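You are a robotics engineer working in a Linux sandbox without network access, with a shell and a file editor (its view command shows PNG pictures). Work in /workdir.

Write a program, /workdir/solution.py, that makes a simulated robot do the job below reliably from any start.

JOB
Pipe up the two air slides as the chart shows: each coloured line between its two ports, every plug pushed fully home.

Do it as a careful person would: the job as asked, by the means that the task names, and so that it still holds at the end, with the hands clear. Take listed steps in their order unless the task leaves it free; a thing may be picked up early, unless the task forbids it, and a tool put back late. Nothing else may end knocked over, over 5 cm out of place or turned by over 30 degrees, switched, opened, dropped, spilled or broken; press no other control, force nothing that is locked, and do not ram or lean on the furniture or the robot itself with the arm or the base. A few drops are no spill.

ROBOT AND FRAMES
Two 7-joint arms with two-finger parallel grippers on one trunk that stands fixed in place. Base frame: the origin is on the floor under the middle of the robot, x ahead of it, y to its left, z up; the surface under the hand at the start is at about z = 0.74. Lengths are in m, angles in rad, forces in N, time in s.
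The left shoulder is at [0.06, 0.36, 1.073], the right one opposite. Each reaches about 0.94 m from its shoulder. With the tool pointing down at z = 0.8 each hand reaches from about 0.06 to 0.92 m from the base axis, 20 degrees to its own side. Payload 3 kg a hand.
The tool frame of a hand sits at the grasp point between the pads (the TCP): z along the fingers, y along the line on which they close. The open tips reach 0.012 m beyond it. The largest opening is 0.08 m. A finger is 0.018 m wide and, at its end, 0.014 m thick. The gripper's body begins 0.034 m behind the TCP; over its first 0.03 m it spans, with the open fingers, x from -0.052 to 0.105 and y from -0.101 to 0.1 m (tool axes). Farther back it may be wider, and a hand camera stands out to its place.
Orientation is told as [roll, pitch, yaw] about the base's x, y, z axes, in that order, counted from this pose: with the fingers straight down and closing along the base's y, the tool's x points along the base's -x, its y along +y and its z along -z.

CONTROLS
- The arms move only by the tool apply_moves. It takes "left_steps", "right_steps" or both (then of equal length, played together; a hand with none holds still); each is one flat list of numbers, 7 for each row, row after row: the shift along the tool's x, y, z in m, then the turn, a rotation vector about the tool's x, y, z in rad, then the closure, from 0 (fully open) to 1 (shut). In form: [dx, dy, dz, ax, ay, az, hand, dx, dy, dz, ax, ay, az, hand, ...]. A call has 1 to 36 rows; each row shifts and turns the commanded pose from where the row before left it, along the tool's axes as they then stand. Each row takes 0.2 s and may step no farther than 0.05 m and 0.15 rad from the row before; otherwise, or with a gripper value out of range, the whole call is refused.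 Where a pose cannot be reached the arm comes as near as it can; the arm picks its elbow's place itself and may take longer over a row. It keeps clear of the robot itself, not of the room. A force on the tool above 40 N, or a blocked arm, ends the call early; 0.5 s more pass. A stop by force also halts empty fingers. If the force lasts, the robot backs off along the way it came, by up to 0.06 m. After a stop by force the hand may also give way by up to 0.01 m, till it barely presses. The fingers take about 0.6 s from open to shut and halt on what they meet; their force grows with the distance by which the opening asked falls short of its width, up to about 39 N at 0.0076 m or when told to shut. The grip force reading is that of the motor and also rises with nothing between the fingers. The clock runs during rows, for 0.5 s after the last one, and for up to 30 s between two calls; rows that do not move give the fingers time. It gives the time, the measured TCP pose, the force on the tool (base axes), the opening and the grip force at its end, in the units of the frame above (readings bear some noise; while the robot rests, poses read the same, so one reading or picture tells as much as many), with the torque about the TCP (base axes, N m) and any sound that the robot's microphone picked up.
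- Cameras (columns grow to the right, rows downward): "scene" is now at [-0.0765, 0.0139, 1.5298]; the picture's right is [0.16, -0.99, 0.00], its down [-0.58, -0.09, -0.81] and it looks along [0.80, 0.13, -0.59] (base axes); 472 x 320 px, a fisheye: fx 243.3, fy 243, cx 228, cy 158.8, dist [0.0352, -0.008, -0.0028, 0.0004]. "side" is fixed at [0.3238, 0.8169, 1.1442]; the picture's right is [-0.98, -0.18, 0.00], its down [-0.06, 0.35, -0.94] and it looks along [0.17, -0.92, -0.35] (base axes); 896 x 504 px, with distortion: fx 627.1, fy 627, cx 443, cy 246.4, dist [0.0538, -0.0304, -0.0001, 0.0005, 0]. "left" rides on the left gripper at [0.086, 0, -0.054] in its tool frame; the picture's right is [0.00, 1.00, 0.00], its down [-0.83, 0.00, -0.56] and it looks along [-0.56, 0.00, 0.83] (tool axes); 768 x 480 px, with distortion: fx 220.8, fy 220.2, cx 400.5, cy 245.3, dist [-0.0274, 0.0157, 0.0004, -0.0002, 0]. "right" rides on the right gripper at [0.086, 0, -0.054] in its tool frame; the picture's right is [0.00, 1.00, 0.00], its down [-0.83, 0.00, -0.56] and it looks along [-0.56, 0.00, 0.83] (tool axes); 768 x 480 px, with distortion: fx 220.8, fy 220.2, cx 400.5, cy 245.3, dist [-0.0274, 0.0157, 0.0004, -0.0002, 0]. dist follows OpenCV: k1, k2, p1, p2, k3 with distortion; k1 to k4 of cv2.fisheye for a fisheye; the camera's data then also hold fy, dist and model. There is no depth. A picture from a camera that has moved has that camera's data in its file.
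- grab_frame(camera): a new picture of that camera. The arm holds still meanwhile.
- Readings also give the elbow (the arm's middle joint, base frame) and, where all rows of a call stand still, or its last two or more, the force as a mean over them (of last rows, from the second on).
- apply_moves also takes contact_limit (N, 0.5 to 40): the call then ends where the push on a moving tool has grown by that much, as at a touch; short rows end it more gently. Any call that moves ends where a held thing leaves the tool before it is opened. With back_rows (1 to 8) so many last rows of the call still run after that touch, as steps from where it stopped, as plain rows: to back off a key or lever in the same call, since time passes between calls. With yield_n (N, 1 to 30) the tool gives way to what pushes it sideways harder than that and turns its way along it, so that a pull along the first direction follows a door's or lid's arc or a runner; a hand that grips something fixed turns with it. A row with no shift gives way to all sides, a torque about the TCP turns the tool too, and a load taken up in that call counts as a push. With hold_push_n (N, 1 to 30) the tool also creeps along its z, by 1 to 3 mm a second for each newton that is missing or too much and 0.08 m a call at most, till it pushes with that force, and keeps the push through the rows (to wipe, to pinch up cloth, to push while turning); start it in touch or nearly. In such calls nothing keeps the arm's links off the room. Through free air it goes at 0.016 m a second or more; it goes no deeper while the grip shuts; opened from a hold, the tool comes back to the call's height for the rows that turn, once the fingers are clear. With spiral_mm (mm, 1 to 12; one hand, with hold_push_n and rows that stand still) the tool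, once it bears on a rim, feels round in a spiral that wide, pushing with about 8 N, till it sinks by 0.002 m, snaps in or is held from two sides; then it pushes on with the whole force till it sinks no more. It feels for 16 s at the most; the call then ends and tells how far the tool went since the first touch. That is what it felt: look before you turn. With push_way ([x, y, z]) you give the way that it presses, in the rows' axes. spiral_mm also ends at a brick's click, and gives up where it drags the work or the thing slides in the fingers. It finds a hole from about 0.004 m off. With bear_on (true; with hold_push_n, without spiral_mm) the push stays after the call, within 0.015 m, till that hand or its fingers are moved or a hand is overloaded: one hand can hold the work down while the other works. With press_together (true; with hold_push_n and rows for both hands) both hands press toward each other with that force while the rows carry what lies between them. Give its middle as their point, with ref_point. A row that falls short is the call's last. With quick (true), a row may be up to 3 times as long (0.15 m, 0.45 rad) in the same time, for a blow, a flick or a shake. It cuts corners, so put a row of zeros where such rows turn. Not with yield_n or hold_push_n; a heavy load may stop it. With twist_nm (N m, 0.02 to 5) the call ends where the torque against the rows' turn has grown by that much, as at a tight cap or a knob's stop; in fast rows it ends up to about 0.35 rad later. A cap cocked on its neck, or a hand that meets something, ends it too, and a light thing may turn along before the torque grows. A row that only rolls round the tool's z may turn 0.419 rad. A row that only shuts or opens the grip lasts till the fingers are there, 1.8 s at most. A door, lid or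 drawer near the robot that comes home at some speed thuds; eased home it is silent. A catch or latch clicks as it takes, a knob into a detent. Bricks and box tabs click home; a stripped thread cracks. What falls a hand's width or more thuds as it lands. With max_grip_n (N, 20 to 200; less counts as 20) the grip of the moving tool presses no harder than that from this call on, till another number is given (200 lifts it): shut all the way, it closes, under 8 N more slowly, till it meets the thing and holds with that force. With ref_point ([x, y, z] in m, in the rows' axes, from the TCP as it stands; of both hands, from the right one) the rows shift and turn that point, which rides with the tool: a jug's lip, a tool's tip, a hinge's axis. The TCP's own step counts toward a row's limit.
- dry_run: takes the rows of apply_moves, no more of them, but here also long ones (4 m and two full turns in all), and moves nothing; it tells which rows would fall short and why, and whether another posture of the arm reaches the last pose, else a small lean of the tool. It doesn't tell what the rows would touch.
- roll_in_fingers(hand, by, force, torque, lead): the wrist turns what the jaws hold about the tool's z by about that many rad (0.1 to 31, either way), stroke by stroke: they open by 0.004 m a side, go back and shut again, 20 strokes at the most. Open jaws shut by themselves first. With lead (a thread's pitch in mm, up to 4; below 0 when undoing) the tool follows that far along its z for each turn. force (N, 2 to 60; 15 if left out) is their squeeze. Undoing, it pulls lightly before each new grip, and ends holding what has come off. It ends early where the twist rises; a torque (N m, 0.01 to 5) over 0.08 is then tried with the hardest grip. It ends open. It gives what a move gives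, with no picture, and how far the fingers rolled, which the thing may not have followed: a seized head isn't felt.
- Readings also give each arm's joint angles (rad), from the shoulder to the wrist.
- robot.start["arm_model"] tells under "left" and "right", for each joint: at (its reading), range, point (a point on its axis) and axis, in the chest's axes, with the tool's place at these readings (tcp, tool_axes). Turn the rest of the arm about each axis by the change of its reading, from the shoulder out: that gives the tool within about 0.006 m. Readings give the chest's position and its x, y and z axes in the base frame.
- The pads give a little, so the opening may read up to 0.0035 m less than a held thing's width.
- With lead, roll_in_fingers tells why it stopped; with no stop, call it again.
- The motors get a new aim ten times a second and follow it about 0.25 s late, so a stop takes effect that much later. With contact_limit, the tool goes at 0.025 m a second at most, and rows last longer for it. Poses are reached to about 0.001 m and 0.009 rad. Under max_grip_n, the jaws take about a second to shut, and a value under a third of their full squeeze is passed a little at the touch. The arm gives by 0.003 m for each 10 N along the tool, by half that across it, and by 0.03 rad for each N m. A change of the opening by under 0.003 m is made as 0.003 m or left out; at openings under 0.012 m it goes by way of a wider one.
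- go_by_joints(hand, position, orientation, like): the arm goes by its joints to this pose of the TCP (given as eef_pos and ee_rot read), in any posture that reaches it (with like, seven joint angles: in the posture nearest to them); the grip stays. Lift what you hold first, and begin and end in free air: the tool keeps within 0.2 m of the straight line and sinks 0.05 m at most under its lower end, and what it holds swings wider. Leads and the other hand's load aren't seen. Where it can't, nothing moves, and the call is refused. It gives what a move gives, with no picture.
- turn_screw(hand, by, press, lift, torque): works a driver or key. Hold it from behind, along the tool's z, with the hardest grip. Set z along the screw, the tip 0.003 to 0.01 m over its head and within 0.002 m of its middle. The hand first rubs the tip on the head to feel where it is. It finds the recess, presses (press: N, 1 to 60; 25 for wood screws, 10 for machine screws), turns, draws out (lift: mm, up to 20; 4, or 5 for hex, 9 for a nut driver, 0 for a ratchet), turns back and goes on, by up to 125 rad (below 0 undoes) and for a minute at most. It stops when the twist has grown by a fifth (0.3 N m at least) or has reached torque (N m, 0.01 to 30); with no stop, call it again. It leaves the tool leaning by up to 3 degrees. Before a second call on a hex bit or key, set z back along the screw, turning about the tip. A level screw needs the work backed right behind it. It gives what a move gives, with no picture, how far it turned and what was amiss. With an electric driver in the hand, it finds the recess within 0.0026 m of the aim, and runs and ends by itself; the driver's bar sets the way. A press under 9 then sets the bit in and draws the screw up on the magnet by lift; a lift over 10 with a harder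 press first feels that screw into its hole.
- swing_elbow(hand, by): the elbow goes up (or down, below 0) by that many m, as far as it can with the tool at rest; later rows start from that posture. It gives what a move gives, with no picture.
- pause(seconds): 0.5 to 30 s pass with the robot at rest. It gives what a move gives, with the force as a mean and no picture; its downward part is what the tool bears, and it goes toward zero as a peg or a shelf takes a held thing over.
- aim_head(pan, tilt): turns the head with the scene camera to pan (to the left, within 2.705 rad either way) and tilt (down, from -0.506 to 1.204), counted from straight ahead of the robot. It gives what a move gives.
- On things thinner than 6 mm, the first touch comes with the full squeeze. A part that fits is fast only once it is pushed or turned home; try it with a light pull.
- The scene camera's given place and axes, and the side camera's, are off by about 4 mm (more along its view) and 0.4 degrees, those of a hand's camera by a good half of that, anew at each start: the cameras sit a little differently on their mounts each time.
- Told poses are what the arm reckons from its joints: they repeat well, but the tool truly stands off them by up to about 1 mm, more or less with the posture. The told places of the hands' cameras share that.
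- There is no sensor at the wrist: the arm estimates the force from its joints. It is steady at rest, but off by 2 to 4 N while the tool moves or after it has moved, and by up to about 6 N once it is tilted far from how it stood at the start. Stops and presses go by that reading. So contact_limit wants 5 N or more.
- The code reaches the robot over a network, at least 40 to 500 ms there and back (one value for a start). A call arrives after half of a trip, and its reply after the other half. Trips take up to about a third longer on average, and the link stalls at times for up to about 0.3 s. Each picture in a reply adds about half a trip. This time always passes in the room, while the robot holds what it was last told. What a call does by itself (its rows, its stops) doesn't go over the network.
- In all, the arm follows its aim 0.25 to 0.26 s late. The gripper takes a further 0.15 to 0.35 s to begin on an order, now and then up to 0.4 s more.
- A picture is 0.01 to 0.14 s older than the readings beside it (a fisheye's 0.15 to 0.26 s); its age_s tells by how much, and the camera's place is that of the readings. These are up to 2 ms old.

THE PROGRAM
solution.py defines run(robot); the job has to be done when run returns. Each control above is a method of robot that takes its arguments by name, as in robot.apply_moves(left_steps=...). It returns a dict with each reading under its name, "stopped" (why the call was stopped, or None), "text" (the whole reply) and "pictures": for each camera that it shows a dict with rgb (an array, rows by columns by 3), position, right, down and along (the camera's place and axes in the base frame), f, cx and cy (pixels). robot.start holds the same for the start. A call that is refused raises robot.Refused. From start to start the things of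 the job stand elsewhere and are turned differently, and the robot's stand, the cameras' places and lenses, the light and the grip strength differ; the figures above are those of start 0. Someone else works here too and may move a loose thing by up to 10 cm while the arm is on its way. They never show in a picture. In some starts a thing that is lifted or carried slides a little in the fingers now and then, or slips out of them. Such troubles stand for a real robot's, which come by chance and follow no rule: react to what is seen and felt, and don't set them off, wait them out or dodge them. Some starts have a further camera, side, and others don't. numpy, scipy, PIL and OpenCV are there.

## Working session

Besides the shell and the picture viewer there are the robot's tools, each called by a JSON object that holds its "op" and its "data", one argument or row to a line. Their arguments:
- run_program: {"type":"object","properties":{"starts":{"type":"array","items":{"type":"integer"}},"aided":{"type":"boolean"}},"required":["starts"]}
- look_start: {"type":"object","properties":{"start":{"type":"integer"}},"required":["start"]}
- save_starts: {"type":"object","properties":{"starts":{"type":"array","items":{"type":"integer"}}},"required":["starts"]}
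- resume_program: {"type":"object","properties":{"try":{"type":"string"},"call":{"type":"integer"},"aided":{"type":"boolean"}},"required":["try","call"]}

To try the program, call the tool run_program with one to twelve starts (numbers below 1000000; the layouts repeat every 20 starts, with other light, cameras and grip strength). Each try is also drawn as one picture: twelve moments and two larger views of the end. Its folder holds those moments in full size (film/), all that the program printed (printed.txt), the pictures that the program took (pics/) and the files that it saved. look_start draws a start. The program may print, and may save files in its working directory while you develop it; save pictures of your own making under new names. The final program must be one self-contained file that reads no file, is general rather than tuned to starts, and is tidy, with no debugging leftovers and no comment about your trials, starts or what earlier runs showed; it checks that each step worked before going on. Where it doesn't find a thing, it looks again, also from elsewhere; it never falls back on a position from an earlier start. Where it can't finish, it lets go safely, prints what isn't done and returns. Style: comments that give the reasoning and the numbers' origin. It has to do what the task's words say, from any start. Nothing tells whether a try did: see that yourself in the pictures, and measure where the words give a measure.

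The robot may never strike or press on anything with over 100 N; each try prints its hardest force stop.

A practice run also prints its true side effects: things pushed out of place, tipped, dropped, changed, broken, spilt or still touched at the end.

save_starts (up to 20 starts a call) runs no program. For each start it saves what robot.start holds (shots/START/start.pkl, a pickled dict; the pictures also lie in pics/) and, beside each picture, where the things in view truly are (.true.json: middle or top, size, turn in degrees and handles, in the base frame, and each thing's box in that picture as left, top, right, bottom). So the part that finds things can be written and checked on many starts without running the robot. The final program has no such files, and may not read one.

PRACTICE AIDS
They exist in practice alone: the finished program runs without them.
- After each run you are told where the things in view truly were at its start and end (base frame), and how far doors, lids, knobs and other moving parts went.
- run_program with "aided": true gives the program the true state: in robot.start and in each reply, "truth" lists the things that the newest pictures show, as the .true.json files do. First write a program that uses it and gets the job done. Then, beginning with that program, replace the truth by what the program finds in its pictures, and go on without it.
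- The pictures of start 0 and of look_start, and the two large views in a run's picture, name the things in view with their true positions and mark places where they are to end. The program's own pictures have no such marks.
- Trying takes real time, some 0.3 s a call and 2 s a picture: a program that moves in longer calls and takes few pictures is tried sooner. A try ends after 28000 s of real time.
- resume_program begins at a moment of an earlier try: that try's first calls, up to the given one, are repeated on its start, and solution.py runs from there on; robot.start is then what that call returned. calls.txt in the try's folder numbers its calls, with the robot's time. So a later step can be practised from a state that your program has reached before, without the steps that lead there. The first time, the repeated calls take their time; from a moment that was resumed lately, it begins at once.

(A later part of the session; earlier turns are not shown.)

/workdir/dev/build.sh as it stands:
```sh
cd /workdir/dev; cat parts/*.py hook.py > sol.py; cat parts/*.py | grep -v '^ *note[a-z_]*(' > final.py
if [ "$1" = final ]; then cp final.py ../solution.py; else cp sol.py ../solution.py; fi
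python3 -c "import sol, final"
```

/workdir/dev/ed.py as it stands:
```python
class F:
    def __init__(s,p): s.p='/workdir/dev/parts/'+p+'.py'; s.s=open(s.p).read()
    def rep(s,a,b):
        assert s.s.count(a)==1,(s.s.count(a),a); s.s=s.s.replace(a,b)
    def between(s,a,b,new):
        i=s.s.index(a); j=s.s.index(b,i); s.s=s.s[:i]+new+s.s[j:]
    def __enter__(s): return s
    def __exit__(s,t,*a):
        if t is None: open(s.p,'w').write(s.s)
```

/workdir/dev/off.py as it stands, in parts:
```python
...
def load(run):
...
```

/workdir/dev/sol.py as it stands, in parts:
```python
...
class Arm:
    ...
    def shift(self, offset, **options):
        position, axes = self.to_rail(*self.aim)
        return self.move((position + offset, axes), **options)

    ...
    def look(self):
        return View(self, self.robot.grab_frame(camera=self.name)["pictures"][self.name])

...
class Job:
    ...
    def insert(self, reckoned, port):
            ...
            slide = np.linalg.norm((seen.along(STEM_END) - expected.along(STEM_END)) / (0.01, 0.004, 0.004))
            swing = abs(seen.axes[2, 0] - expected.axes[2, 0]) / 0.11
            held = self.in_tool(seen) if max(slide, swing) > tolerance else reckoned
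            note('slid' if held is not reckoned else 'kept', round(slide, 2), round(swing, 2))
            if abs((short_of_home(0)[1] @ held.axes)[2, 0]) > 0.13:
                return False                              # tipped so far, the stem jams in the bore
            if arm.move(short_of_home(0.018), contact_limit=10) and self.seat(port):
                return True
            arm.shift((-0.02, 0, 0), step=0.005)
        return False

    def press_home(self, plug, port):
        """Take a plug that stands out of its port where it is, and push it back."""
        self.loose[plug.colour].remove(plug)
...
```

```bash
cd /workdir/dev; cat parts/6_plugs.py
```

```text
# ======================================================================================
# Plugs and tubes
# ======================================================================================
class Prism:
    """A prism or cut pyramid along x, whose outline can be scored against a picture."""

    def __init__(self, sides, ends, radii, rear_only=False):
        angles = np.arange(sides) * 2 * np.pi / sides
        self.corners = np.array([(x, radius * np.cos(angle), radius * np.sin(angle))
                                 for x, radius in zip(ends, radii) for angle in angles])
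        k = np.arange(sides)
        after, before = (k + 1) % sides, (k - 1) % sides
        walls = np.cross(self.corners[after] - self.corners[k], self.corners[k + sides] - self.corners[k])
        self.normals = np.vstack([walls, (-1, 0, 0), (1, 0, 0)])
        self.offsets = np.sum(self.normals * self.corners[[*k, 0, sides]], axis=1)
        if rear_only:
            self.offsets[:sides] = np.inf
        self.edges = np.r_[np.c_[k, k + sides], np.c_[k, after], np.c_[k + sides, after + sides]]
        self.edge_faces = np.r_[np.c_[k, before], np.c_[k, 0 * k + sides], np.c_[k, 0 * k + sides + 1]]

    def score(self, view, likeness, positions, axes, reach, sharp):
        """For each pose, by how much the likeness drops across the outline (at best 1).

        With sharp, plain contrast counts too: unlike the likeness, it peaks right on an edge.
        """
        eyes = np.einsum("nij,ni->nj", axes, view.position - positions)
        facing = (eyes @ self.normals.T > self.offsets)[:, self.edge_faces]
        outline = facing[..., 0] != facing[..., 1]
        poses, edges = np.nonzero(facing.any(axis=2) if sharp else outline)
        corners = view.project(positions[:, None] + self.corners @ axes.transpose(0, 2, 1))
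        start, end = corners[poses, self.edges[edges, 0]], corners[poses, self.edges[edges, 1]]
        length = np.linalg.norm(end - start, axis=1) + 1e-9
        out = (end - start)[:, ::-1] * (1, -1) / length[:, None]
        out *= reach * np.sign(np.sum(out * (start - corners.mean(axis=1)[poses]), axis=1))[:, None]
        spots = start + np.array([0.2, 0.5, 0.8])[:, None, None] * (end - start)
        probes = np.array([spots - out, spots + out])
        inner, outer = sample(likeness, probes)
        drop = (inner - outer) * outline[poses, edges]
        if sharp:
            contrast = [np.linalg.norm(np.subtract(*sample(tones, probes)), axis=-1) for tones in view.tones]
            drop = 0.3 * drop + np.tanh(np.min(contrast, axis=0) / 0.25)
        return (np.bincount(poses, drop.mean(axis=0) * length, len(positions))
                / (np.bincount(poses, outline[poses, edges] * length, len(positions)) + 1e-9))


BODY = Prism(6, (-BODY_HALF, BODY_HALF), (BODY_RADIUS, BODY_RADIUS))
BODY_REAR = Prism(6, (-BODY_HALF, BODY_HALF), (BODY_RADIUS, BODY_RADIUS), rear_only=True)
FERRULE = Prism(10, (FERRULE_END, -BODY_HALF), FERRULE_RADII)
FERRULE_REAR = Prism(10, (FERRULE_END, -BODY_HALF), FERRULE_RADII, rear_only=True)
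# The parts of a plug that count in a fit: (weight, shape, whether it is brass).  Seen from behind,
# the long faces' edges crowd onto those of the rear faces, so these also count by themselves.
FROM_ABOVE = (1.0, BODY, False), (0.5, FERRULE, True)
FROM_BEHIND = (0.4, BODY, False), (0.4, FERRULE, True), (0.6, BODY_REAR, False), (0.5, FERRULE_REAR, True)


class Plug:
    """A plug as it was seen or is expected to lie, with its half of the tube."""

    def __init__(self, colour, position, axes, quality=0.0):
        self.colour, self.position, self.axes, self.quality = colour, position, axes, quality
        self.yaw = float(np.arctan2(axes[1, 0], axes[0, 0]))
        self.heading = np.array([np.cos(self.yaw), np.sin(self.yaw), 0.0])
        self.tube = self.along(FERRULE_END)[None, :2]     # seen from above, from the ferrule on
        # A plug in plain view scores about 1.1, one that is only expected 0.  Brass may pass
        # for a coloured plug up to 0.8, and a shadow for a black one up to 0.68.
        self.doubt = max(0.0, (0.68 if colour == "black" else 0.8) - quality) if quality else 0.0

    def along(self, distance):
        return self.position + np.multiply.outer(distance, self.axes[:, 0])

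    def beside(self, places):
        """(x, y) places as distances ahead of the plug's middle and to its left."""
        return (places - self.position[:2]) @ turn("z", self.yaw)[:2, :2]

    def near(self, places):
        """Whether (x, y) places lie within the plug's blurred outline, seen from above."""
        return (np.abs(self.beside(places)) < (STEM_END + 0.003, BODY_RADIUS + 0.005)).all(axis=-1)


def apart(plug, other):
    return np.linalg.norm(plug.position - other.position)


def plug_score(views, colour, positions, axes, reach, parts=FROM_ABOVE):
    """How well each pose explains the views; reach is the probes' distance from an edge."""
    total = 0.0
    for view in views:
        depth = (positions[0] - view.position) @ view.axes[:, 2]
        pixels = max(1.0, reach * view.lens[0, 0] / depth)
        for weight, shape, brass in parts:
            likeness = view.maps["yellow" if brass else colour]
            total += weight * shape.score(view, likeness, positions, axes, pixels, sharp=reach <= 0.001)
    return total / len(views)


def fit_plug(views, guess, spread, rough=True, parts=FROM_ABOVE):
    """Refine a plug's pose by a shrinking random search.

    spread is how far the guess may be off: along, then about the plug's x, y and z.
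    """
    random = np.random.default_rng(0)

    def poses(changes):
        changes = changes * spread
        return (guess.position + changes[:, :3] @ guess.axes.T,
                guess.axes @ Rotation.from_euler("xyz", changes[:, 3:]).as_matrix())

    middle, scatter = np.zeros(6), np.eye(6)
    for reach in (0.003, 0.0025, 0.002, 0.0015, 0.0011, 0.001) * rough + (0.0005,) * 7:
        changes = random.multivariate_normal(middle, scatter, 300 if reach > 0.002 else 120)
        scores = plug_score(views, guess.colour, *poses(changes), reach, parts)
        best = changes[np.argsort(0.003 * np.sum(changes ** 2, axis=1) - scores)[:18]]
        scatter = 0.25 * scatter + 0.75 * (best - middle).T @ (best - middle) / len(best)
        middle = best.mean(axis=0)
    positions, axes = poses(middle[None])
    return Plug(guess.colour, positions[0], axes[0], plug_score(views, guess.colour, positions, axes, 0.002)[0])


def fit_held(views, guess):
    """Refine the pose of a plug in the fingers, as it is in the last of the views.

    The plug stays put in the pictures while the background does not, so only what they have
    in common counts.  It is seen almost from behind: the body's rear face gives a few likely
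    places, and for each the ferrule's offset from that face gives the pitch.
    """
    view = copy.copy(views[-1])
    view.tones = [other.tones[0] for other in views]
    view.maps = {colour: np.min([other.maps[colour] for other in views], axis=0) for colour in COLOURS}

    def merit(positions, axes):
        return (plug_score([view], guess.colour, positions, axes, 0.0005, FROM_BEHIND)
                - 2.5 * np.linalg.norm(positions - guess.position, axis=1)
                - 0.1 * np.linalg.norm(axes[:, :, 0] - guess.axes[:, 0], axis=1))

    ray = (guess.position - view.position) / np.linalg.norm(guess.position - view.position)
    far, high, roll = np.mgrid[-0.012:0.0121:0.003, -0.008:0.0081:0.0005, -20:31:10].reshape(3, -1)
    positions = guess.position + np.outer(far, ray) + np.outer(high, np.cross(ray, guess.axes[:, 1]))
    axes = guess.axes @ turn("x", np.radians(roll)[:, None])
    scores = BODY_REAR.score(view, view.maps[guess.colour], positions, axes, 1.8, True)
    starts = [guess]
    for _ in range(6):
        best = np.argmax(scores)
        starts.append(Plug(guess.colour, positions[best], axes[best]))
        scores[(np.abs(far - far[best]) < 0.004) & (np.abs(high - high[best]) < 0.0012)] = -np.inf
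    pitches = Rotation.from_rotvec(np.outer(np.linspace(-0.5, 0.5, 101), guess.axes[:, 1])).as_matrix()
    fits = []
    for plug in starts:
        axes = pitches @ plug.axes
        positions = plug.along(-BODY_HALF) + BODY_HALF * axes[:, :, 0]
        best = np.argmax(merit(positions, axes))
        fits.append(fit_plug([view], Plug(guess.colour, positions[best], axes[best]),
                             (0.0015, 0.0004, 0.0004, 0.05, 0.02, 0.015), rough=False, parts=FROM_BEHIND))
    return max(fits, key=lambda plug: merit(plug.position[None], plug.axes[None])[0])


class Scene:
    """What a few overlapping views show of the lines in front of the rail."""

    CELL = 0.002

    def __init__(self, views):
        self.views = views
        eyes = np.array([view.position for view in views])
        self.corner = np.array([eyes[:, 0].min() - 0.16, eyes[:, 1].min() - 0.2])
        self.trusted = eyes[:, 1].min() - 0.1, eyes[:, 1].max() + 0.1
        self.grid = np.stack(np.meshgrid(np.arange(self.corner[0], -0.003, self.CELL),
                                         np.arange(self.corner[1], eyes[:, 1].max() + 0.2, self.CELL),
                                         indexing="ij"), -1)
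        # A point in space belongs to a line if every view that shows it has that colour there.
        levels = np.arange(-0.006, 0.06, 0.004)
        slices = [self._slice(level) for level in levels]
        self.shown = np.sum(slices[3][0], axis=0) >= 2
        self.solid, self.height = {}, {}
        for colour in COLOURS:
            stack = np.array([np.where(shown, maps[colour], 1).min(axis=0) * (shown.sum(axis=0) >= 2)
                              for shown, maps in slices])
            weights = ndimage.uniform_filter(ramp(stack, 0.4, 1.0), (1, 3, 3))
            self.solid[colour] = stack.max(axis=0)
            self.height[colour] = np.tensordot(levels, weights, 1) / (weights.sum(axis=0) + 1e-3)

    def _slice(self, level):
        """Per view, which cells at that height it shows, and their likeness to each colour."""
        points = np.dstack([self.grid, np.full(self.grid.shape[:2], level)])
        shown, maps = [], {colour: [] for colour in COLOURS}
        for view in self.views:
            pixels = view.project(points)
            offset = points - view.position
            shown.append((sample(view.unhidden, pixels) > 0.9) & (np.abs(offset[..., 1]) < 0.3))
            for colour in COLOURS:
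                maps[colour].append(sample(view.maps[colour], pixels) * shown[-1])
            # Black cannot be told from the blocks' dark feet, only from the bench.
            maps["black"][-1] *= view.position[0] - offset[..., 0] * view.position[2] / offset[..., 2] < 0
        return np.array(shown), {colour: np.array(stack) for colour, stack in maps.items()}

    def covers(self, place):
        """Whether the views look down steeply enough on a place to tell things apart."""
        return self.trusted[0] < place[1] < self.trusted[1] and place[0] > self.corner[0] + 0.03

    def best_views(self, place):
        """The two or three views that show a place best."""
        def badness(view):
            around = place + 0.015 * np.array([(1, 1, 0), (1, -1, 0), (-1, 1, 0), (-1, -1, 0)])
            hidden = 1 - sample(view.unhidden, view.project(around)).mean()
            return np.linalg.norm((view.position - place)[:2]) + hidden
        views = sorted(self.views, key=badness)
        return views[:2] + [view for view in views[2:3] if badness(view) < 0.15]

    def at(self, image, places):
        """Values of a top view at (x, y) places."""
        return sample(image.astype(np.float32), ((places - self.corner) / self.CELL)[..., ::-1])

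    def loose_plugs(self, colour, count, seated):
        """Up to count plugs of that colour, other than those seated at the given places."""
        disc = cv2.getStructuringElement(cv2.MORPH_ELLIPSE, (9, 9)).astype(np.float32)
        levels = (AXIS_HEIGHT, 0.02, 0.033, PORT_HEIGHT)      # a plug may hang on other lines
        fills = []
        for level in levels:
            shown, maps = self._slice(level)
            mean = maps[colour].sum(axis=0) / np.maximum(shown.sum(axis=0), 2)
            fills.append(cv2.filter2D(mean, -1, disc / disc.sum()))
        fills = np.array(fills)
        fill = fills.max(axis=0)
        # A tube fills a third of a disc as wide as a plug.
        peaks = np.argwhere((fill == ndimage.maximum_filter(fill, 9)) & (fill > 0.42))
        plugs, tried = [], []
        for row, column in sorted(peaks, key=lambda peak: -fill[tuple(peak)]):
            level = levels[np.argmax(fills[:, row, column] > fill[row, column] - 0.05)]
            spot = np.array([*self.grid[row, column], level])
            if (len(tried) >= count + 3 or not self.covers(spot)
                    or any(np.linalg.norm(spot - other) < 0.017 for other in tried + seated)):
                continue
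            tried.append(spot)
            plug = self._fit_at(colour, spot)
            others = seated + [other.position for other in plugs]
            lying = plug.position[2] < AXIS_HEIGHT + 0.004
            if lying:                                     # the bench tells its height more exactly
                plug.position[2] = AXIS_HEIGHT
            if (plug.quality > 0.5 and (lying or not plug.doubt)
                    and all(np.linalg.norm(plug.position - other) > 0.015 for other in others)):
                plugs.append(plug)
            if sum(plug.quality > 0.9 for plug in plugs) >= count:
                break
        plugs = sorted(plugs, key=lambda plug: -plug.quality)[:count]
        for plug in plugs:
            plug.tube = self.follow_tube(plug)
        return plugs

    def _fit_at(self, colour, spot):
        views = self.best_views(spot)
        yaws, shifts = np.meshgrid(np.arange(0, 2 * np.pi, np.pi / 12), (-0.008, -0.004, 0, 0.004, 0.008))
        axes = Rotation.from_euler("z", yaws.reshape(-1, 1)).as_matrix()
        positions = spot + shifts.reshape(-1, 1) * axes[:, :, 0]
        scores = plug_score(views, colour, positions, axes, 0.003)
        # The tube leaves at the back; the stem in front is bare metal.
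        for distance, weight in ((FERRULE_END - 0.005, 0.15), (STEM_END + 0.003, -0.15)):
            scores += weight * self.at(self.solid[colour], (positions + distance * axes[:, :, 0])[:, :2])
        best = np.argmax(scores)
        lying = spot[2] == AXIS_HEIGHT
        spread = (0.003, 0.002, 0.002, 0.15, 0.1, 0.15) if lying else (0.004, 0.003, 0.008, 0.3, 0.4, 0.2)
        return fit_plug(views, Plug(colour, positions[best], axes[best]), spread)

    def follow_tube(self, plug):
        """The tube's course seen from above, for a good half of its length (a beam search)."""
        ridge = cv2.GaussianBlur(self.solid[plug.colour].astype(np.float32), (0, 0), 0.8)
        # It may run out of view or under another line, but hardly across the bare bench.
        bare = ramp(ndimage.maximum_filter(np.max(list(self.solid.values()), axis=0), 5), 0.5, 0.1)
        reward = (ridge - 0.5 - bare) * self.shown
        bends = np.r_[-0.7, np.linspace(-0.45, 0.45, 11), 0.7]
        paths = plug.along(FERRULE_END)[None, None, :2]
        headings, costs = np.array([plug.yaw + np.pi]), np.zeros(1)
        for _ in range(int(0.23 / TUBE_STEP)):
            turned = headings[:, None] + bends
            places = paths[:, -1:] + TUBE_STEP * np.stack([np.cos(turned), np.sin(turned)], -1)
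            totals = costs[:, None] + 1.5 * bends ** 2 - self.at(reward, places)
            # Of like paths only the best goes on, so that the beam fans out where the tube is hidden.
            ranked = np.argsort(totals, axis=None)
            states = np.dstack([places / 0.003, turned / 0.2]).reshape(-1, 3).round() @ (1e6, 1e3, 1)
            firsts = np.sort(np.unique(states[ranked], return_index=True)[1])
            keep = np.unravel_index(ranked[firsts[:1500]], totals.shape)
            paths = np.concatenate([paths[keep[0]], places[keep][:, None]], axis=1)
            headings, costs = turned[keep], totals[keep]
        backed = np.flatnonzero(self.at(ridge, paths[0]) > 0.3)
        return paths[0][:min(backed.max(initial=0), int(TUBE_LENGTH / 2 / TUBE_STEP)) + 1]

    def mate_tube(self, plug, mate):
        """Points 1 mm apart on the mate's half of the tube; over the plug its height is bridged."""
        steps = np.arange(0, len(mate.tube) - 0.99, 0.001 / TUBE_STEP)
        course = np.array([np.interp(steps, np.arange(len(mate.tube)), values) for values in mate.tube.T]).T
        shown = ~plug.near(course) | (steps == 0)
        heights = np.interp(steps, steps[shown], self.at(self.height[plug.colour], course[shown]))
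        return np.c_[course, heights]

    def others(self, plug):
        """Points on all the lines, without one plug and its half of the tube."""
        own = plug.near(self.grid) | (cKDTree(plug.tube).query(self.grid, distance_upper_bound=0.01)[0] < 0.009)
        points = []
        for colour in COLOURS:
            cells = (self.solid[colour] > 0.55) & (self.grid[..., 0] < -0.01)
            if colour == plug.colour:
                cells &= ~own
            # Specks are ferrules, stems and shadows; a piece of tube is longer.
            labels, _ = ndimage.label(ndimage.binary_dilation(cells), np.ones((3, 3)))
            for label, box in enumerate(ndimage.find_objects(labels), 1):
                if max(labels[box].shape) * self.CELL < 0.022:
                    cells[box] &= labels[box] != label
            points.append(np.c_[self.grid[cells], self.height[colour][cells]])
        return np.vstack(points)
```

```bash
cd /workdir/dev; cat parts/7_plan.py
```

```text
# ======================================================================================
# How to take a plug
# ======================================================================================
# The open fingers stand off position by the two gaps.  To get past other lines they may come in
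# shut at aside to its left, and may land at ahead of it and slide there along the plug.  A grip
# is clean if no other line comes between them.  Risks and costs are rough counts of wasted tries.
Grip = namedtuple("Grip", "risk position axes gaps clean shut aside ahead", defaults=(True, False, 0.0, 0.0))
GRIP_BEHIND = 0.002      # of the body's middle, so that the fingers stop short of the collar
# The underside of the gripper's body and of the hand camera, in the tool frame.
HAND = np.array([*itertools.product(np.linspace(-0.052, 0.052, 14), np.linspace(-0.101, 0.101, 21), [-0.034]),
                 *itertools.product(np.linspace(0.06, 0.1, 5), np.linspace(-0.025, 0.025, 5), [-0.044])])
FINGER = np.array([(x, out * (FINGER_THICKNESS + 0.25 * max(-z, 0)), z)
                   for x in (-FINGER_HALF_WIDTH, FINGER_HALF_WIDTH) for out in (0, 1)
                   for z in np.linspace(-0.034, FINGER_REACH, 7)])


def hand_has_room(position, axes, gaps, home):
    """Whether the gripper clears the blocks and the plugs that are home."""
    points = np.vstack([HAND, FINGER + (0, gaps[0], 0), (FINGER + (0, gaps[1], 0)) * (1, -1, 1)])
    x, y, z = (position + points @ axes.T).T
    # The collars, the blocks' faces and the solenoids rise in three steps; 2 mm are spared.
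    top = np.select([x > 0.015, x > 0.0075, x > -0.002], [0.13, 0.083, 0.058], -1.0)
    top[np.abs(y) > PORTS[0, 1] + 0.05] = -1.0
    for port in home:
        over = (x > HOME[port, 0] + FERRULE_END) & (np.abs(y - HOME[port, 1]) < BODY_RADIUS + 0.002)
        radius = np.where(x > HOME[port, 0] - BODY_HALF, AXIS_HEIGHT, FERRULE_RADII[1])
        top = np.where(over, np.maximum(top, PORT_HEIGHT + radius), top)
    return bool((z > top).all())


def over_bench(axes):
    """Height of the TCP when the fingers touch the bench."""
    return np.abs(axes[2]) @ (FINGER_HALF_WIDTH, 0, FINGER_REACH)


def grip_point(plug):
    """Where the TCP takes a plug: as low as it can with 2 mm to spare under the fingers."""
    position = plug.along(-GRIP_BEHIND)
    position[2] = max(over_bench(tool_axes(LEAN)) + 0.002, position[2] + 0.006)
    return position


def slack(points, position):
    """Whether points of tubes hang so high and so far from the ports that a finger brushes them aside."""
    return (points[:, 2] > position[2] + 0.011) & (points[:, 0] < -0.045)


def plan_grips(position, axes, half_width, others):
    """Ways to bring the fingers down at a place, each with the gaps that keep other lines out best."""
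    x, y, z = ((others - position) @ axes).T
    weight = ramp(np.abs(x), 0.015, 0.009) * ramp(z, 0.018, 0.013) / 20   # a crossing has 20 points
    y, z, high, weight = (values[weight > 0] for values in (y, z, slack(others, position), weight))
    thickness = FINGER_THICKNESS + 0.25 * np.maximum(-z, 0)
    spare = np.arange(0.002, 0.02, 0.001)

    def open_fingers(weight):
        risk, strays, gaps = 0.0, 0.0, []
        for out in (y, -y):
            beyond = out - half_width - spare[:, None]
            under = ramp(beyond, -0.003, 0) * ramp(beyond - thickness, 0.003, 0)
            between = (out > 0) * ramp(beyond, 0, -0.003)
            risks = (0.8 * under + 2 * between) @ weight + ramp(spare, 0.004, 0.001) + 5 * np.abs(spare - 0.008)
            best = np.argmin(risks)
            risk, strays = risk + risks[best], strays + between[best] @ weight
            gaps.append(half_width + spare[best])
        return Grip(risk, position, axes, gaps, strays < 0.2)

    yield open_fingers(weight)
    if high.any():
        grip = open_fingers(weight * ~high)
        for aside in np.linspace(-0.05, 0.05, 21):
            under = ramp(np.abs(y - aside) - FINGER_THICKNESS, 0.005, -0.002) @ (weight * high)
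            yield grip._replace(risk=grip.risk + 0.08 + 1.5 * under + 3 * abs(aside), shut=True, aside=aside)


def body_grips(plug, others):
    """Ways to take a plug by its body; the closing fingers turn it by up to 0.4 rad."""
    for off in np.arange(-0.4, 0.41, 0.1):
        half_width = BODY_RADIUS * np.cos(off) + (BODY_HALF + GRIP_BEHIND) * abs(np.sin(off))
        for grip in plan_grips(grip_point(plug), tool_axes(LEAN, plug.yaw + off), half_width, others):
            yield grip._replace(risk=grip.risk + 1.5 * off ** 2)


def sliding_grips(plug, others):
    """Ways to land astride the tube or the stem and to shove other tubes off on the way to the body."""
    along, across = plug.beside(others[:, :2]).T
    position = grip_point(plug)
    # A tube across the plug may take it along, and one on the bench may wedge under a finger.
    weight = np.where(np.abs(across) < BODY_RADIUS, 0.3 + 0.7 * (others[:, 2] < 0.022),
                      (np.abs(across) < 0.03) * (0.05 + 0.35 * (others[:, 2] < 0.011))) / 20
    for ahead in (-0.05, -0.04, -0.03, -0.02, 0.02, 0.03, 0.04):
        swept = weight @ (np.abs(along - ahead / 2 + np.sign(ahead) * FINGER_HALF_WIDTH) < abs(ahead) / 2)
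        for grip in plan_grips(position + ahead * plug.heading, tool_axes(LEAN, plug.yaw), BODY_RADIUS, others):
            yield grip._replace(risk=grip.risk + swept + 0.1 + 4 * abs(ahead), position=position, ahead=ahead)


def tube_grips(plug, scene, others):
    """Ways to pinch a plug's tube: best where it shows, near the plug, square to it and upright."""
    heights = scene.at(scene.height[plug.colour], plug.tube)
    hidden = scene.at(ndimage.maximum_filter(scene.solid[plug.colour], 3), plug.tube) < 0.4
    for index in range(2, min(len(plug.tube) - 1, 20)):
        dx, dy = plug.tube[index - 1] - plug.tube[index + 1]
        for lean, off in itertools.product((0.0, LEAN), (0.0, -0.4, 0.4, -0.8, 0.8)):
            axes = tool_axes(lean, (np.arctan2(dy, dx) + off + np.pi / 2) % np.pi - np.pi / 2)
            position = np.array([*plug.tube[index], max(heights[index] - 0.002, over_bench(axes) + 0.001)])
            extra = 0.5 * (lean + abs(off) + hidden[index]) + 6 * index * TUBE_STEP
            for grip in plan_grips(position, axes, 0.003 + 0.011 * abs(np.tan(off)), others):
                yield grip._replace(risk=grip.risk + extra)


def winds(grip, plug, own_tube, toward):
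    """Whether the fingers come down on the far side of the line's own tube from the plug's port.

    They would then drag that tube along, and wind a loop into it.
    """
    x, y, _ = ((own_tube - grip.position - grip.ahead * plug.heading) @ grip.axes).T
    beyond = toward * (y - grip.aside * slack(own_tube, grip.position))
    return bool(((np.abs(x) < FINGER_HALF_WIDTH) & (beyond > -BODY_RADIUS) & (np.abs(y) < 0.06)).any())


# ======================================================================================
# Which plug next
# ======================================================================================
def drape(plug, mate, mate_is_home):
    """How a line comes to lie when one plug is held: both plugs, each with half the tube.

    The tube is springy, so it is taken as a Bezier curve of the right length.  A loose mate
    keeps its place, as far as the tube lets it, and turns with the curve.
    """
    start, end = plug.along(FERRULE_END)[:2], mate.along(FERRULE_END if mate_is_home else 0.0)[:2]
    length = TUBE_LENGTH - (0.0 if mate_is_home else FERRULE_END)
    if not mate_is_home:
        end = start + (end - start) * min(1, 0.85 * length / (np.linalg.norm(end - start) + 1e-9))
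    t = np.linspace(0, 1, 40)[:, None]
    for bow in np.arange(0.04, 0.3, 0.01):
        first = start - bow * plug.axes[:2, 0]
        second = end - bow * mate.axes[:2, 0] if mate_is_home else 0.75 * first + 0.25 * end
        course = (1 - t) ** 3 * start + 3 * t * (1 - t) * ((1 - t) * first + t * second) + t ** 3 * end
        if np.linalg.norm(np.diff(course, axis=0), axis=1).sum() > length:
            break
    plug = Plug(plug.colour, plug.position, plug.axes)
    mate = Plug(mate.colour, mate.position if mate_is_home else np.r_[end, AXIS_HEIGHT],
                turn("z", np.arctan2(*(end - second)[::-1])))
    plug.tube, mate.tube = course[:20], course[:19:-1]
    return plug, mate


def passes(plug, y, mate):
    """Whether a plug on its way to y passes over its mate, which winds a loop into the tube."""
    return (plug.position[1] - mate.position[1]) * (y - mate.position[1]) < 0


def hindrance(plug, other):
    """How much another plug and its half of a tube are in the way of taking a plug."""
    def nearness(places, scale):
        gaps = np.maximum(np.abs(plug.beside(places)) - 0.015, 0)
        return np.exp(-np.sum(gaps ** 2, axis=1).min() / scale ** 2)

    # A tube that lies on the bench is seen exactly, and the fingers can step round it.
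    lying = other.quality > 0 and other.position[2] < PORT_HEIGHT / 2
    body = other.along(np.linspace(STEM_END, FERRULE_END, 6))[:, :2]
    if lying:
        return 0.6 * max(nearness(other.tube, 0.012), nearness(body, 0.02))
    return nearness(other.tube, 0.02) + nearness(body, 0.025)


def awkwardness(plug):
    """What it costs that a plug is turned far from the ports' way, or is too near the blocks."""
    yaw = np.sign(plug.yaw) * max(0, abs(plug.yaw) - 0.3)
    cramped = not hand_has_room(grip_point(plug), tool_axes(LEAN, yaw), (0.015, 0.015), ())
    return 0.45 * min(plug.yaw ** 2, 3) + 0.8 * cramped


# Where the hand goes and how far it turns, and how the line's two plugs then lie.
Spot = namedtuple("Spot", "cost place swing plug mate")


class Plan:
    """What it costs to take each loose plug once certain ports have been served.

    ends gives each port its plug, loose or home.
    """

    def __init__(self, ends, home):
        self.ends, self.home = ends, frozenset(ends).intersection(home)
        self.waiting = frozenset(ends) - self.home
        self.mates = {a: b for a, b in itertools.permutations(ends, 2) if ends[a].colour == ends[b].colour}
        self._foreseen, self._share, self._rest = map(cache, (self._foreseen, self._share, self._rest))

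    def _foreseen(self, port, moved, mate_moved):
        """A port's plug as it will lie once it, its mate or both have been seated."""
        mate = self.mates[port]
        plug, other = (Plug(self.ends[end].colour, HOME[end], np.eye(3)) if seated else self.ends[end]
                       for end, seated in ((port, moved), (mate, mate_moved)))
        if moved:
            return drape(plug, other, mate_moved or mate in self.home)[0]
        return drape(other, plug, port in self.home)[1] if mate_moved else plug

    def _share(self, port, turned, other, moved, mate_moved):
        """What one plug adds to the cost of taking another, which its mate may have turned."""
        plug = self._foreseen(port, False, turned)
        return awkwardness(plug) if other == port else hindrance(plug, self._foreseen(other, moved, mate_moved))

    def to_take(self, port, done=()):
        return sum(self._share(port, self.mates[port] in done, other, other in done, self.mates[other] in done)
                   for other in self.ends)

    def to_serve(self, port, done):
        y, mate, seated = PORTS[port, 1], self.mates[port], self.home.union(done)
        # The hand may catch a finished line that spans the port, and pull it out if it is taut.
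        span = max((PORTS[end, 1] - PORTS[self.mates[end], 1] for end in seated
                    if self.mates[end] in seated and PORTS[end, 1] > y > PORTS[self.mates[end], 1]), default=0)
        cost = self.to_take(port, done) + 0.25 * (span > 0) + 0.75 * (span > 0.75 * TUBE_LENGTH)
        if mate not in seated:      # a mate that is pulled taut lies sideways, and cannot be laid better
            cost += passes(self.ends[port], y, self.ends[mate])
            cost += ramp(np.linalg.norm(self.ends[mate].position - HOME[port]) / TUBE_LENGTH, 0.75, 0.85)
        return cost

    def _from(self, port, done):
        """The cost of all that is left, if this port comes next."""
        # A plug that would get covered badly can mostly be moved aside in time, so that counts less.
        turned = self.mates[port] in done
        cover = self.to_take(port, done) - self._share(port, turned, port, False, turned) - self.to_take(port)
        return self.to_serve(port, done) - 0.7 * max(0.0, cover - 0.3) + self._rest(done | {port})

    def _rest(self, done):
        return min((self._from(port, done) for port in self.waiting - done), default=0.0)

    def order(self, put_off):
        """The cheapest order of the ports; put_off gives each a cost for going first."""
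        order = [min(self.waiting, key=lambda port: self._from(port, frozenset()) + put_off(port))]
        while len(order) < len(self.waiting):
            done = frozenset(order)
            order.append(min(self.waiting - done, key=lambda port: self._from(port, done)))
        note('plan', ' '.join('%d:%.1f' % (port, self.to_serve(port, order[:i])) for i, port in enumerate(order)))
        return order

    def total(self, order):
        order = [port for port in order if port in self.waiting]
        return sum(self.to_serve(port, order[:index]) for index, port in enumerate(order))

    def to_move_aside(self, order):
        """The ports whose plugs the first step would cover or cramp, and that can lie better."""
        for index, port in enumerate(order[1:], 1):
            now, soon, in_turn = (self.to_take(port, order[:count]) for count in (0, 1, index))
            if in_turn > 0.55 and soon > now + 0.15:
                spot = self.free_spot(order, port, self.ends[port].position[:2], 0.16)
                if now + spot.cost + 0.1 < self.total(order):
                    yield port

    def free_spot(self, order, port, hold, farthest):
        """Where to take the point at which a line is held, for its plug to lie free in its turn."""
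        plug, mate = self.ends[port], self.mates[port]
        lead = plug.position[:2] - hold
        length = np.linalg.norm(lead)
        heading = np.arctan2(lead[1], lead[0]) if length > 0.02 else plug.yaw
        offsets = np.linspace(-farthest, farthest, max(16, round(farthest / 0.01)) + 1)
        spots = []
        for back in itertools.product(offsets[::2], offsets):
            place, way, yaw = hold - back, np.linalg.norm(back), 0.0
            if length > 0.055:      # on so much tube the plug no longer turns with the hand but trails
                trail = np.arctan2(back[1], back[0])
                yaw = trail + 2 * np.arctan(np.tan((heading - trail) / 2) * np.exp(-way / length))
            laid = Plug(plug.colour, np.r_[place, AXIS_HEIGHT] + length * turn("z", yaw)[:, 0], turn("z", yaw))
            span = np.linalg.norm(place - self.ends[mate].position[:2]) + length
            sides = self.ends[mate].beside(np.array([plug.position[:2], laid.position[:2]]))[:, 1]
            loops = (passes(laid, PORTS[port, 1], self.ends[mate]) if mate in self.home else
                     passes(plug, laid.position[1], self.ends[mate]) or sides.prod() < 0)
            # At 0.13 m from the ports the hand has room to turn.  A tube can neither push its plug
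            # nor stretch, and one arm has to reach both the spot and the port.
            cost = (0.6 * way + 40 * (laid.position[0] + 0.13) ** 2 + 4 * (length > 0.055 and lead @ back < 0)
                    + 5 * ramp(span / TUBE_LENGTH, 0.92, 1.08) + loops
                    + 2 * ramp(abs(laid.position[1] - PORTS[port, 1]), 0.3, 0.7))
            spots.append(Spot(cost, place, (yaw - heading + np.pi) % (2 * np.pi) - np.pi, laid, None))
        best = Spot(np.inf, *[None] * 4)
        for spot in sorted(spots, key=lambda spot: spot.cost)[:70]:
            # Let go, the plug swings halfway to where its tube wants it.
            wanted = drape(self.ends[mate], spot.plug, False)[1].yaw
            laid = Plug(plug.colour, spot.plug.position, turn("z", (spot.plug.yaw + wanted) / 2))
            laid, other = drape(laid, self.ends[mate], mate in self.home)
            then = Plan({**self.ends, port: laid, mate: other}, self.home)
            cost = spot.cost + then.total(order) + 0.3 * then.to_take(port)
            if cost < best.cost:
                best = spot._replace(cost=cost, plug=laid, mate=other)
        note('spot', port, hold, round(length, 3), best.place, round(best.swing, 2), round(best.cost, 2), 'was', round(self.total(order), 2))
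        return best
```

```bash
cd /workdir/dev; python3 - <<'E'
from ed import F
with F('1_head') as f:
    f.rep('''SIDES = {''','''WRIST_STOP = -0.576                              # the sixth joint's lower limit
SIDES = {''')
with F('3_arm') as f:
    f.rep('''    @property
    def twisted(self):''','''    @property
    def cramped(self):
        """Whether the wrist can bend no further, so that a push would fall short."""
        return self.reply[self.name + "_joint angles"][5] < WRIST_STOP + 0.025

    @property
    def twisted(self):''')
with F('9_run') as f:
    f.rep('''                views.append(arm.look())
            expected''','''                views.append(arm.look())
            if arm.cramped:
                return False
            expected''')
E
python3 - <<'E'
import pickle,glob
# check: joint 6 at last look before each push, over runs 012-014
for d in sorted(glob.glob('/workdir/runs/01[1-4]*')):
    log=pickle.load(open(d+'/log.pkl','rb'))
    for i,(n,kw,rep) in enumerate(log):
        if 'hold_push_n' in kw:
            h='left' if 'left_steps' in kw else 'right'
            j=i-1
            while log[j][0]!='grab_frame': j-=1
            q=log[j-1][2][h+'_joint angles']; q2=rep[h+'_joint angles']
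            if q[5]<-0.1 or q2[5]<-0.1 or 'out of reach' in rep['text']: print(d[-12:],i,h,q[4:6],q2[4:6],'oor' if 'out of reach' in rep['text'] else '', 'snap' in rep['text'])
E
```

```text
/011_start24 153 right [-0.394, -0.145] [-0.384, 0.009]  True
/011_start24 371 right [-0.583, -0.162] [-0.576, -0.038]  True
/011_start41 335 left [-1.203, -0.265] [-1.176, -0.072]  True
/011_start41 435 right [-0.787, -0.29] [-0.311, -0.531]  False
/011_start41 482 right [-1.192, -0.387] [-1.297, -0.066]  True
/011_start43 69 right [-0.871, -0.141] [-0.829, -0.028]  True
/011_start43 134 left [-0.906, -0.105] [-0.848, 0.005]  True
/011_start43 198 left [-0.485, -0.276] [-0.511, -0.178]  True
/011_start43 229 left [-0.353, -0.26] [-0.375, -0.168]  True
/011_start43 416 right [-0.133, -0.211] [-0.15, -0.134]  True
/011_start49 162 right [0.195, -0.208] [0.185, -0.108]  True
/011_start49 290 left [0.433, -0.232] [0.426, -0.148]  True
/011_start49 321 left [-0.792, -0.286] [-0.843, -0.159]  True
/011_start49 365 right [-0.679, -0.25] [-0.688, -0.058]  True
/011_start49 400 left [0.532, -0.124] [0.508, -0.021]  True
/011_start53 223 left [-0.215, -0.161] [-0.218, -0.068]  True
/011_start54 186 right [0.176, -0.199] [0.161, -0.101]  True
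/011_start54 249 left [-0.4, -0.227] [-0.422, -0.122]  True
/011_start54 281 left [0.482, -0.122] [0.457, -0.024]  True
/011_start54 343 left [0.291, -0.26] [0.3, -0.162]  True
/011_start54 469 right [-0.463, -0.246] [-0.497, -0.134]  True
/011_start77 69 right [-0.398, -0.148] [-0.407, -0.045]  True
/011_start77 191 left [1.794, -0.305] [1.922, -0.442]  True
/011_start77 234 left [2.423, -0.316] [2.405, -0.431]  True
/011_start77 268 left [0.035, -0.25] [0.031, -0.173]  True
/011_start77 299 left [-1.185, -0.367] [-1.269, -0.07]  True
/011_start77 493 right [0.093, -0.208] [0.138, -0.112]  False
/011_start77 504 right [0.079, -0.211] [0.126, -0.166]  False
/011_start77 515 right [0.082, -0.237] [0.101, -0.141]  False
/012_start48 100 right [-0.068, -0.164] [-0.084, -0.072]  True
/012_start48 393 right [-0.932, -0.293] [-0.99, -0.164]  True
/012_start48 469 left [0.295, -0.178] [0.283, -0.096]  True
/012_start52 265 right [2.25, -0.569] [2.637, -0.588] oor True
/012_start52 303 right [-1.065, -0.152] [-1.03, 0.031]  True
/012_start61 351 left [-0.887, -0.236] [-0.902, -0.099]  True
/012_start61 484 right [-1.18, -0.379] [-1.279, -0.073]  True
/012_start61 556 left [-0.663, -0.154] [-0.651, -0.147]  False
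/012_start63 69 right [-0.586, -0.145] [-0.578, -0.042]  True
/012_start63 200 left [-0.246, -0.269] [-0.26, -0.148]  True
/012_start63 231 left [-1.075, -0.309] [-1.108, -0.054]  False
/012_start63 345 right [-0.641, -0.213] [-0.658, -0.099]  True
/012_start63 409 left [-0.021, -0.258] [-0.035, -0.154]  True
/012_start69 162 right [0.29, -0.206] [0.281, -0.113]  True
/012_start69 294 left [0.531, -0.23] [0.529, -0.133]  True
/012_start69 325 left [-0.607, -0.272] [-0.649, -0.145]  True
/012_start69 361 right [-0.648, -0.264] [-0.691, -0.14]  True
/012_start69 396 left [0.513, -0.119] [0.489, -0.03]  True
/012_start73 225 left [-0.78, -0.105] [-0.737, 0.012]  True
/012_start73 1124 left [0.194, -0.101] [0.18, -0.075]  False
/012_start74 186 right [0.136, -0.199] [0.119, -0.099]  True
/012_start74 249 left [-0.195, -0.258] [-0.229, -0.138]  True
/012_start74 280 left [-0.761, -0.23] [-0.778, -0.08]  True
/012_start74 311 left [0.187, -0.126] [0.169, -0.033]  True
/012_start74 556 right [-0.415, -0.248] [-0.436, -0.15]  False
/012_start74 567 right [-0.398, -0.243] [-0.332, -0.349]  False
/012_start74 578 right [-0.286, -0.414] [-0.374, -0.159]  False
/012_start74 645 right [-0.271, -0.248] [-0.312, -0.112]  False
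/012_start74 656 right [-0.276, -0.216] [-0.236, -0.311]  True
/012_start97 69 right [-0.304, -0.159] [-0.325, -0.063]  True
/012_start97 191 left [1.314, -0.134] [1.127, 0.042]  True
/012_start97 231 left [1.946, -0.387] [1.99, -0.478]  False
/012_start97 286 left [0.101, -0.257] [0.099, -0.164]  True
/012_start97 326 left [0.735, -0.291] [0.791, -0.152]  True
/012_start97 375 left [0.634, -0.124] [0.604, -0.003]  True
/012_start97 547 right [0.131, -0.218] [0.131, -0.204]  True
/012_start97 582 left [-0.14, -0.202] [-0.145, -0.213]  False
013_start113 398 right [0.318, -0.138] [0.265, 0.171]  False
013_start113 401 right [0.318, -0.138] [0.257, 0.311]  False
013_start113 675 right [-0.639, -0.141] [-0.621, -0.038]  True
013_start117 69 right [-0.658, -0.145] [-0.646, -0.04]  True
013_start117 187 left [1.611, -0.426] [1.831, -0.525]  True
013_start117 287 left [2.463, -0.319] [2.44, -0.408]  True
013_start117 323 left [0.412, -0.262] [0.412, -0.164]  True
013_start117 354 left [-1.068, -0.339] [-1.213, -0.157]  True
013_start117 428 right [0.492, -0.223] [0.496, -0.112]  True
/013_start56 185 right [0.578, -0.103] [0.55, 0.024]  True
/013_start56 380 left [-0.937, -0.129] [-0.85, 0.03]  True
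/013_start56 413 right [-0.775, -0.129] [-0.73, 0.005]  True
/013_start58 138 left [-0.627, -0.147] [-0.611, -0.031]  True
/013_start58 293 left [-0.778, -0.159] [-0.752, -0.038]  True
/013_start58 469 right [-0.131, -0.119] [-0.134, -0.044]  True
/013_start81 335 left [-1.232, -0.267] [-1.143, -0.028]  True
/013_start81 401 right [-1.011, -0.325] [-1.11, -0.133]  True
/013_start83 252 right [-1.016, -0.211] [-0.97, -0.031]  True
/013_start83 334 left [-1.211, -0.386] [-1.541, -0.206]  False
/013_start83 345 left [-1.201, -0.398] [-1.861, -0.459]  True
/013_start83 416 left [0.34, -0.419] [0.323, -0.351]  True
/013_start83 470 left [2.269, -0.154] [2.197, -0.311]  True
/013_start93 224 left [-0.621, -0.112] [-0.592, 0.014]  True
/013_start93 317 left [-0.363, -0.161] [-0.365, -0.047]  True
/013_start93 853 right [-0.602, -0.129] [-0.543, 0.103]  True
/013_start94 155 right [-0.553, -0.209] [-0.567, -0.105]  True
/013_start94 218 left [-0.033, -0.257] [-0.037, -0.133]  True
/013_start94 249 left [-0.525, -0.236] [-0.555, -0.138]  True
/013_start94 465 left [0.368, -0.119] [0.346, 0.042]  True
/013_start94 510 right [2.855, -0.567] [2.836, -0.583] oor False
/013_start94 521 right [2.602, -0.567] [2.857, -0.572] oor False
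/013_start94 773 right [-1.251, -0.36] [-1.269, -0.044]  True
/013_start94 1189 right [0.138, -0.188] [0.126, -0.19]  False
014_start114 164 right [-0.464, -0.209] [-0.482, -0.108]  True
014_start114 227 left [-0.253, -0.258] [-0.265, -0.169]  True
014_start114 258 left [-0.791, -0.23] [-0.806, -0.077]  True
014_start114 472 left [0.035, -0.298] [0.007, -0.188]  True
014_start114 509 right [2.843, -0.576] [2.841, -0.564] oor False
014_start133 225 left [-0.716, -0.115] [-0.665, 0.049]  True
014_start133 318 left [-0.353, -0.162] [-0.349, -0.054]  True
014_start133 951 right [-0.077, -0.152] [-0.072, -0.058]  True
/014_start60 131 right [-0.12, -0.169] [-0.136, -0.082]  True
/014_start60 264 left [-1.038, -0.162] [-0.96, -0.009]  True
/014_start60 419 left [-0.927, -0.236] [-0.939, -0.098]  True
/014_start60 492 right [-1.203, -0.401] [-1.756, -0.36]  True
/014_start64 237 left [-0.431, -0.126] [-0.422, -0.021]  True
/014_start64 397 right [0.138, -0.148] [0.134, -0.028]  True
/014_start64 432 right [2.845, -0.574] [2.841, -0.581] oor False
/014_start64 443 right [2.845, -0.567] [2.815, -0.569] oor False
/014_start64 454 right [2.536, -0.555] [2.864, -0.569] oor False
/014_start64 531 right [-0.735, -0.161] [-0.707, -0.012]  True
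/014_start67 178 right [-0.611, -0.155] [-0.609, -0.061]  True
/014_start67 282 left [2.829, -0.152] [2.761, -0.239]  True
/014_start67 318 left [0.147, -0.363] [0.155, -0.272]  True
/014_start67 349 left [-0.585, -0.335] [-0.648, -0.237]  True
/014_start67 466 right [-0.44, -0.239] [-0.476, -0.129]  True
/014_start68 100 right [-0.222, -0.159] [-0.237, -0.059]  True
/014_start68 396 right [-0.572, -0.276] [-0.609, -0.152]  True
/014_start68 473 left [2.15, -0.564] [2.552, -0.586]  True
/014_start68 512 left [-0.063, -0.176] [-0.084, -0.079]  True
/014_start72 301 right [-1.063, -0.133] [-0.965, 0.016]  True
/014_start89 162 right [0.41, -0.204] [0.41, -0.099]  True
/014_start89 296 left [0.654, -0.234] [0.651, -0.033]  True
/014_start89 341 right [-0.716, -0.26] [-0.75, -0.129]  True
/014_start89 376 left [0.199, -0.133] [0.183, -0.045]  True
/014_start89 442 left [-1.157, -0.332] [-1.183, -0.061]  True
```

```bash
cd /workdir/dev; grep -n "cramped\|WRIST_STOP" parts/*.py; diff -r parts parts_014 | head -120
```

```text
parts/1_head.py:53:WRIST_STOP = -0.576                              # the sixth joint's lower limit
parts/3_arm.py:160:    def cramped(self):
parts/3_arm.py:162:        return self.reply[self.name + "_joint angles"][5] < WRIST_STOP + 0.025
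parts/7_plan.py:172:    cramped = not hand_has_room(grip_point(plug), tool_axes(LEAN, yaw), (0.015, 0.015), ())
parts/7_plan.py:173:    return 0.45 * min(plug.yaw ** 2, 3) + 0.8 * cramped
parts/9_run.py:329:            if arm.cramped:
diff -r parts/1_head.py parts_014/1_head.py
53d52
< WRIST_STOP = -0.576                              # the sixth joint's lower limit
diff -r parts/3_arm.py parts_014/3_arm.py
160,164d159
<     def cramped(self):
<         """Whether the wrist can bend no further, so that a push would fall short."""
<         return self.reply[self.name + "_joint angles"][5] < WRIST_STOP + 0.025
< 
<     @property
diff -r parts/9_run.py parts_014/9_run.py
225,234d224
<     def flatten(self, raised):
<         """Press a plug that points upward down on the bench, in a grip so light that it swivels."""
<         arm = self.arm
<         arm.stay(2, opening=arm.opening - 0.0005)
<         note('light', arm.opening, arm.reply[arm.name + '_grip_force'], arm.pose()[0], arm.force)
<         arm.shift(-raised - (0, 0, 0.003), step=0.001, contact_limit=12)
<         note('flat', arm.opening, arm.reply[arm.name + '_grip_force'], arm.pose()[0], arm.force, arm.reply['stopped'])
<         arm.shift((0, 0, 0.002))
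<         arm.stay(2, opening=0.0)
< 
257,259d246
<         if dip < -0.12 and raised.any() and self.holds_plug():
<             self.flatten(raised)
<             dip, raised = 0.0, 0.0
291,305d277
<     def seat(self, port):
<         """Push the held plug in; whether it has snapped home and holds."""
<         arm = self.arm
<         snapped, fast = self.push()
<         # Fingers that are 5 mm too far forward on the plug meet the collar; they then take it anew.
<         ahead = arm.pose()[0][0] - (HOME[port, 0] - GRIP_BEHIND)
<         if fast and 0.0035 < ahead < 0.0075:
<             note('regrip', ahead)
<             arm.stay(2, opening=arm.opening + 0.006)
<             arm.shift((-ahead, 0, 0))
<             arm.stay(2, opening=0.0)
<             snapped_now, fast = self.push()
<             snapped |= snapped_now
<         return snapped and fast
< 
329,330d300
<             if arm.cramped:
<                 return False
340c310
<             if arm.move(short_of_home(0.018), contact_limit=10) and self.seat(port):
---
>             if arm.move(short_of_home(0.018), contact_limit=10) and all(self.push()):
```

```bash
cd /workdir/dev; python3 - <<'E'
from ed import F
with F('9_run') as f:
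    f.rep('''            if arm.cramped:
                return False
            expected''','''            expected''')
    f.rep('''            arm.shift((-0.02, 0, 0), step=0.005)
        return False
''','''            arm.shift((-0.02, 0, 0), step=0.005)
            if arm.cramped:
                break
        return False
''')
with F('3_arm') as f:
    f.rep('so that a push would fall short','so that a push may fall short')
E
sh build.sh; python3 lint.py; cp -r parts parts_019
```

```text
unused {'run', '_', '__init__'}
undefined set()
long [] lines 1616
```

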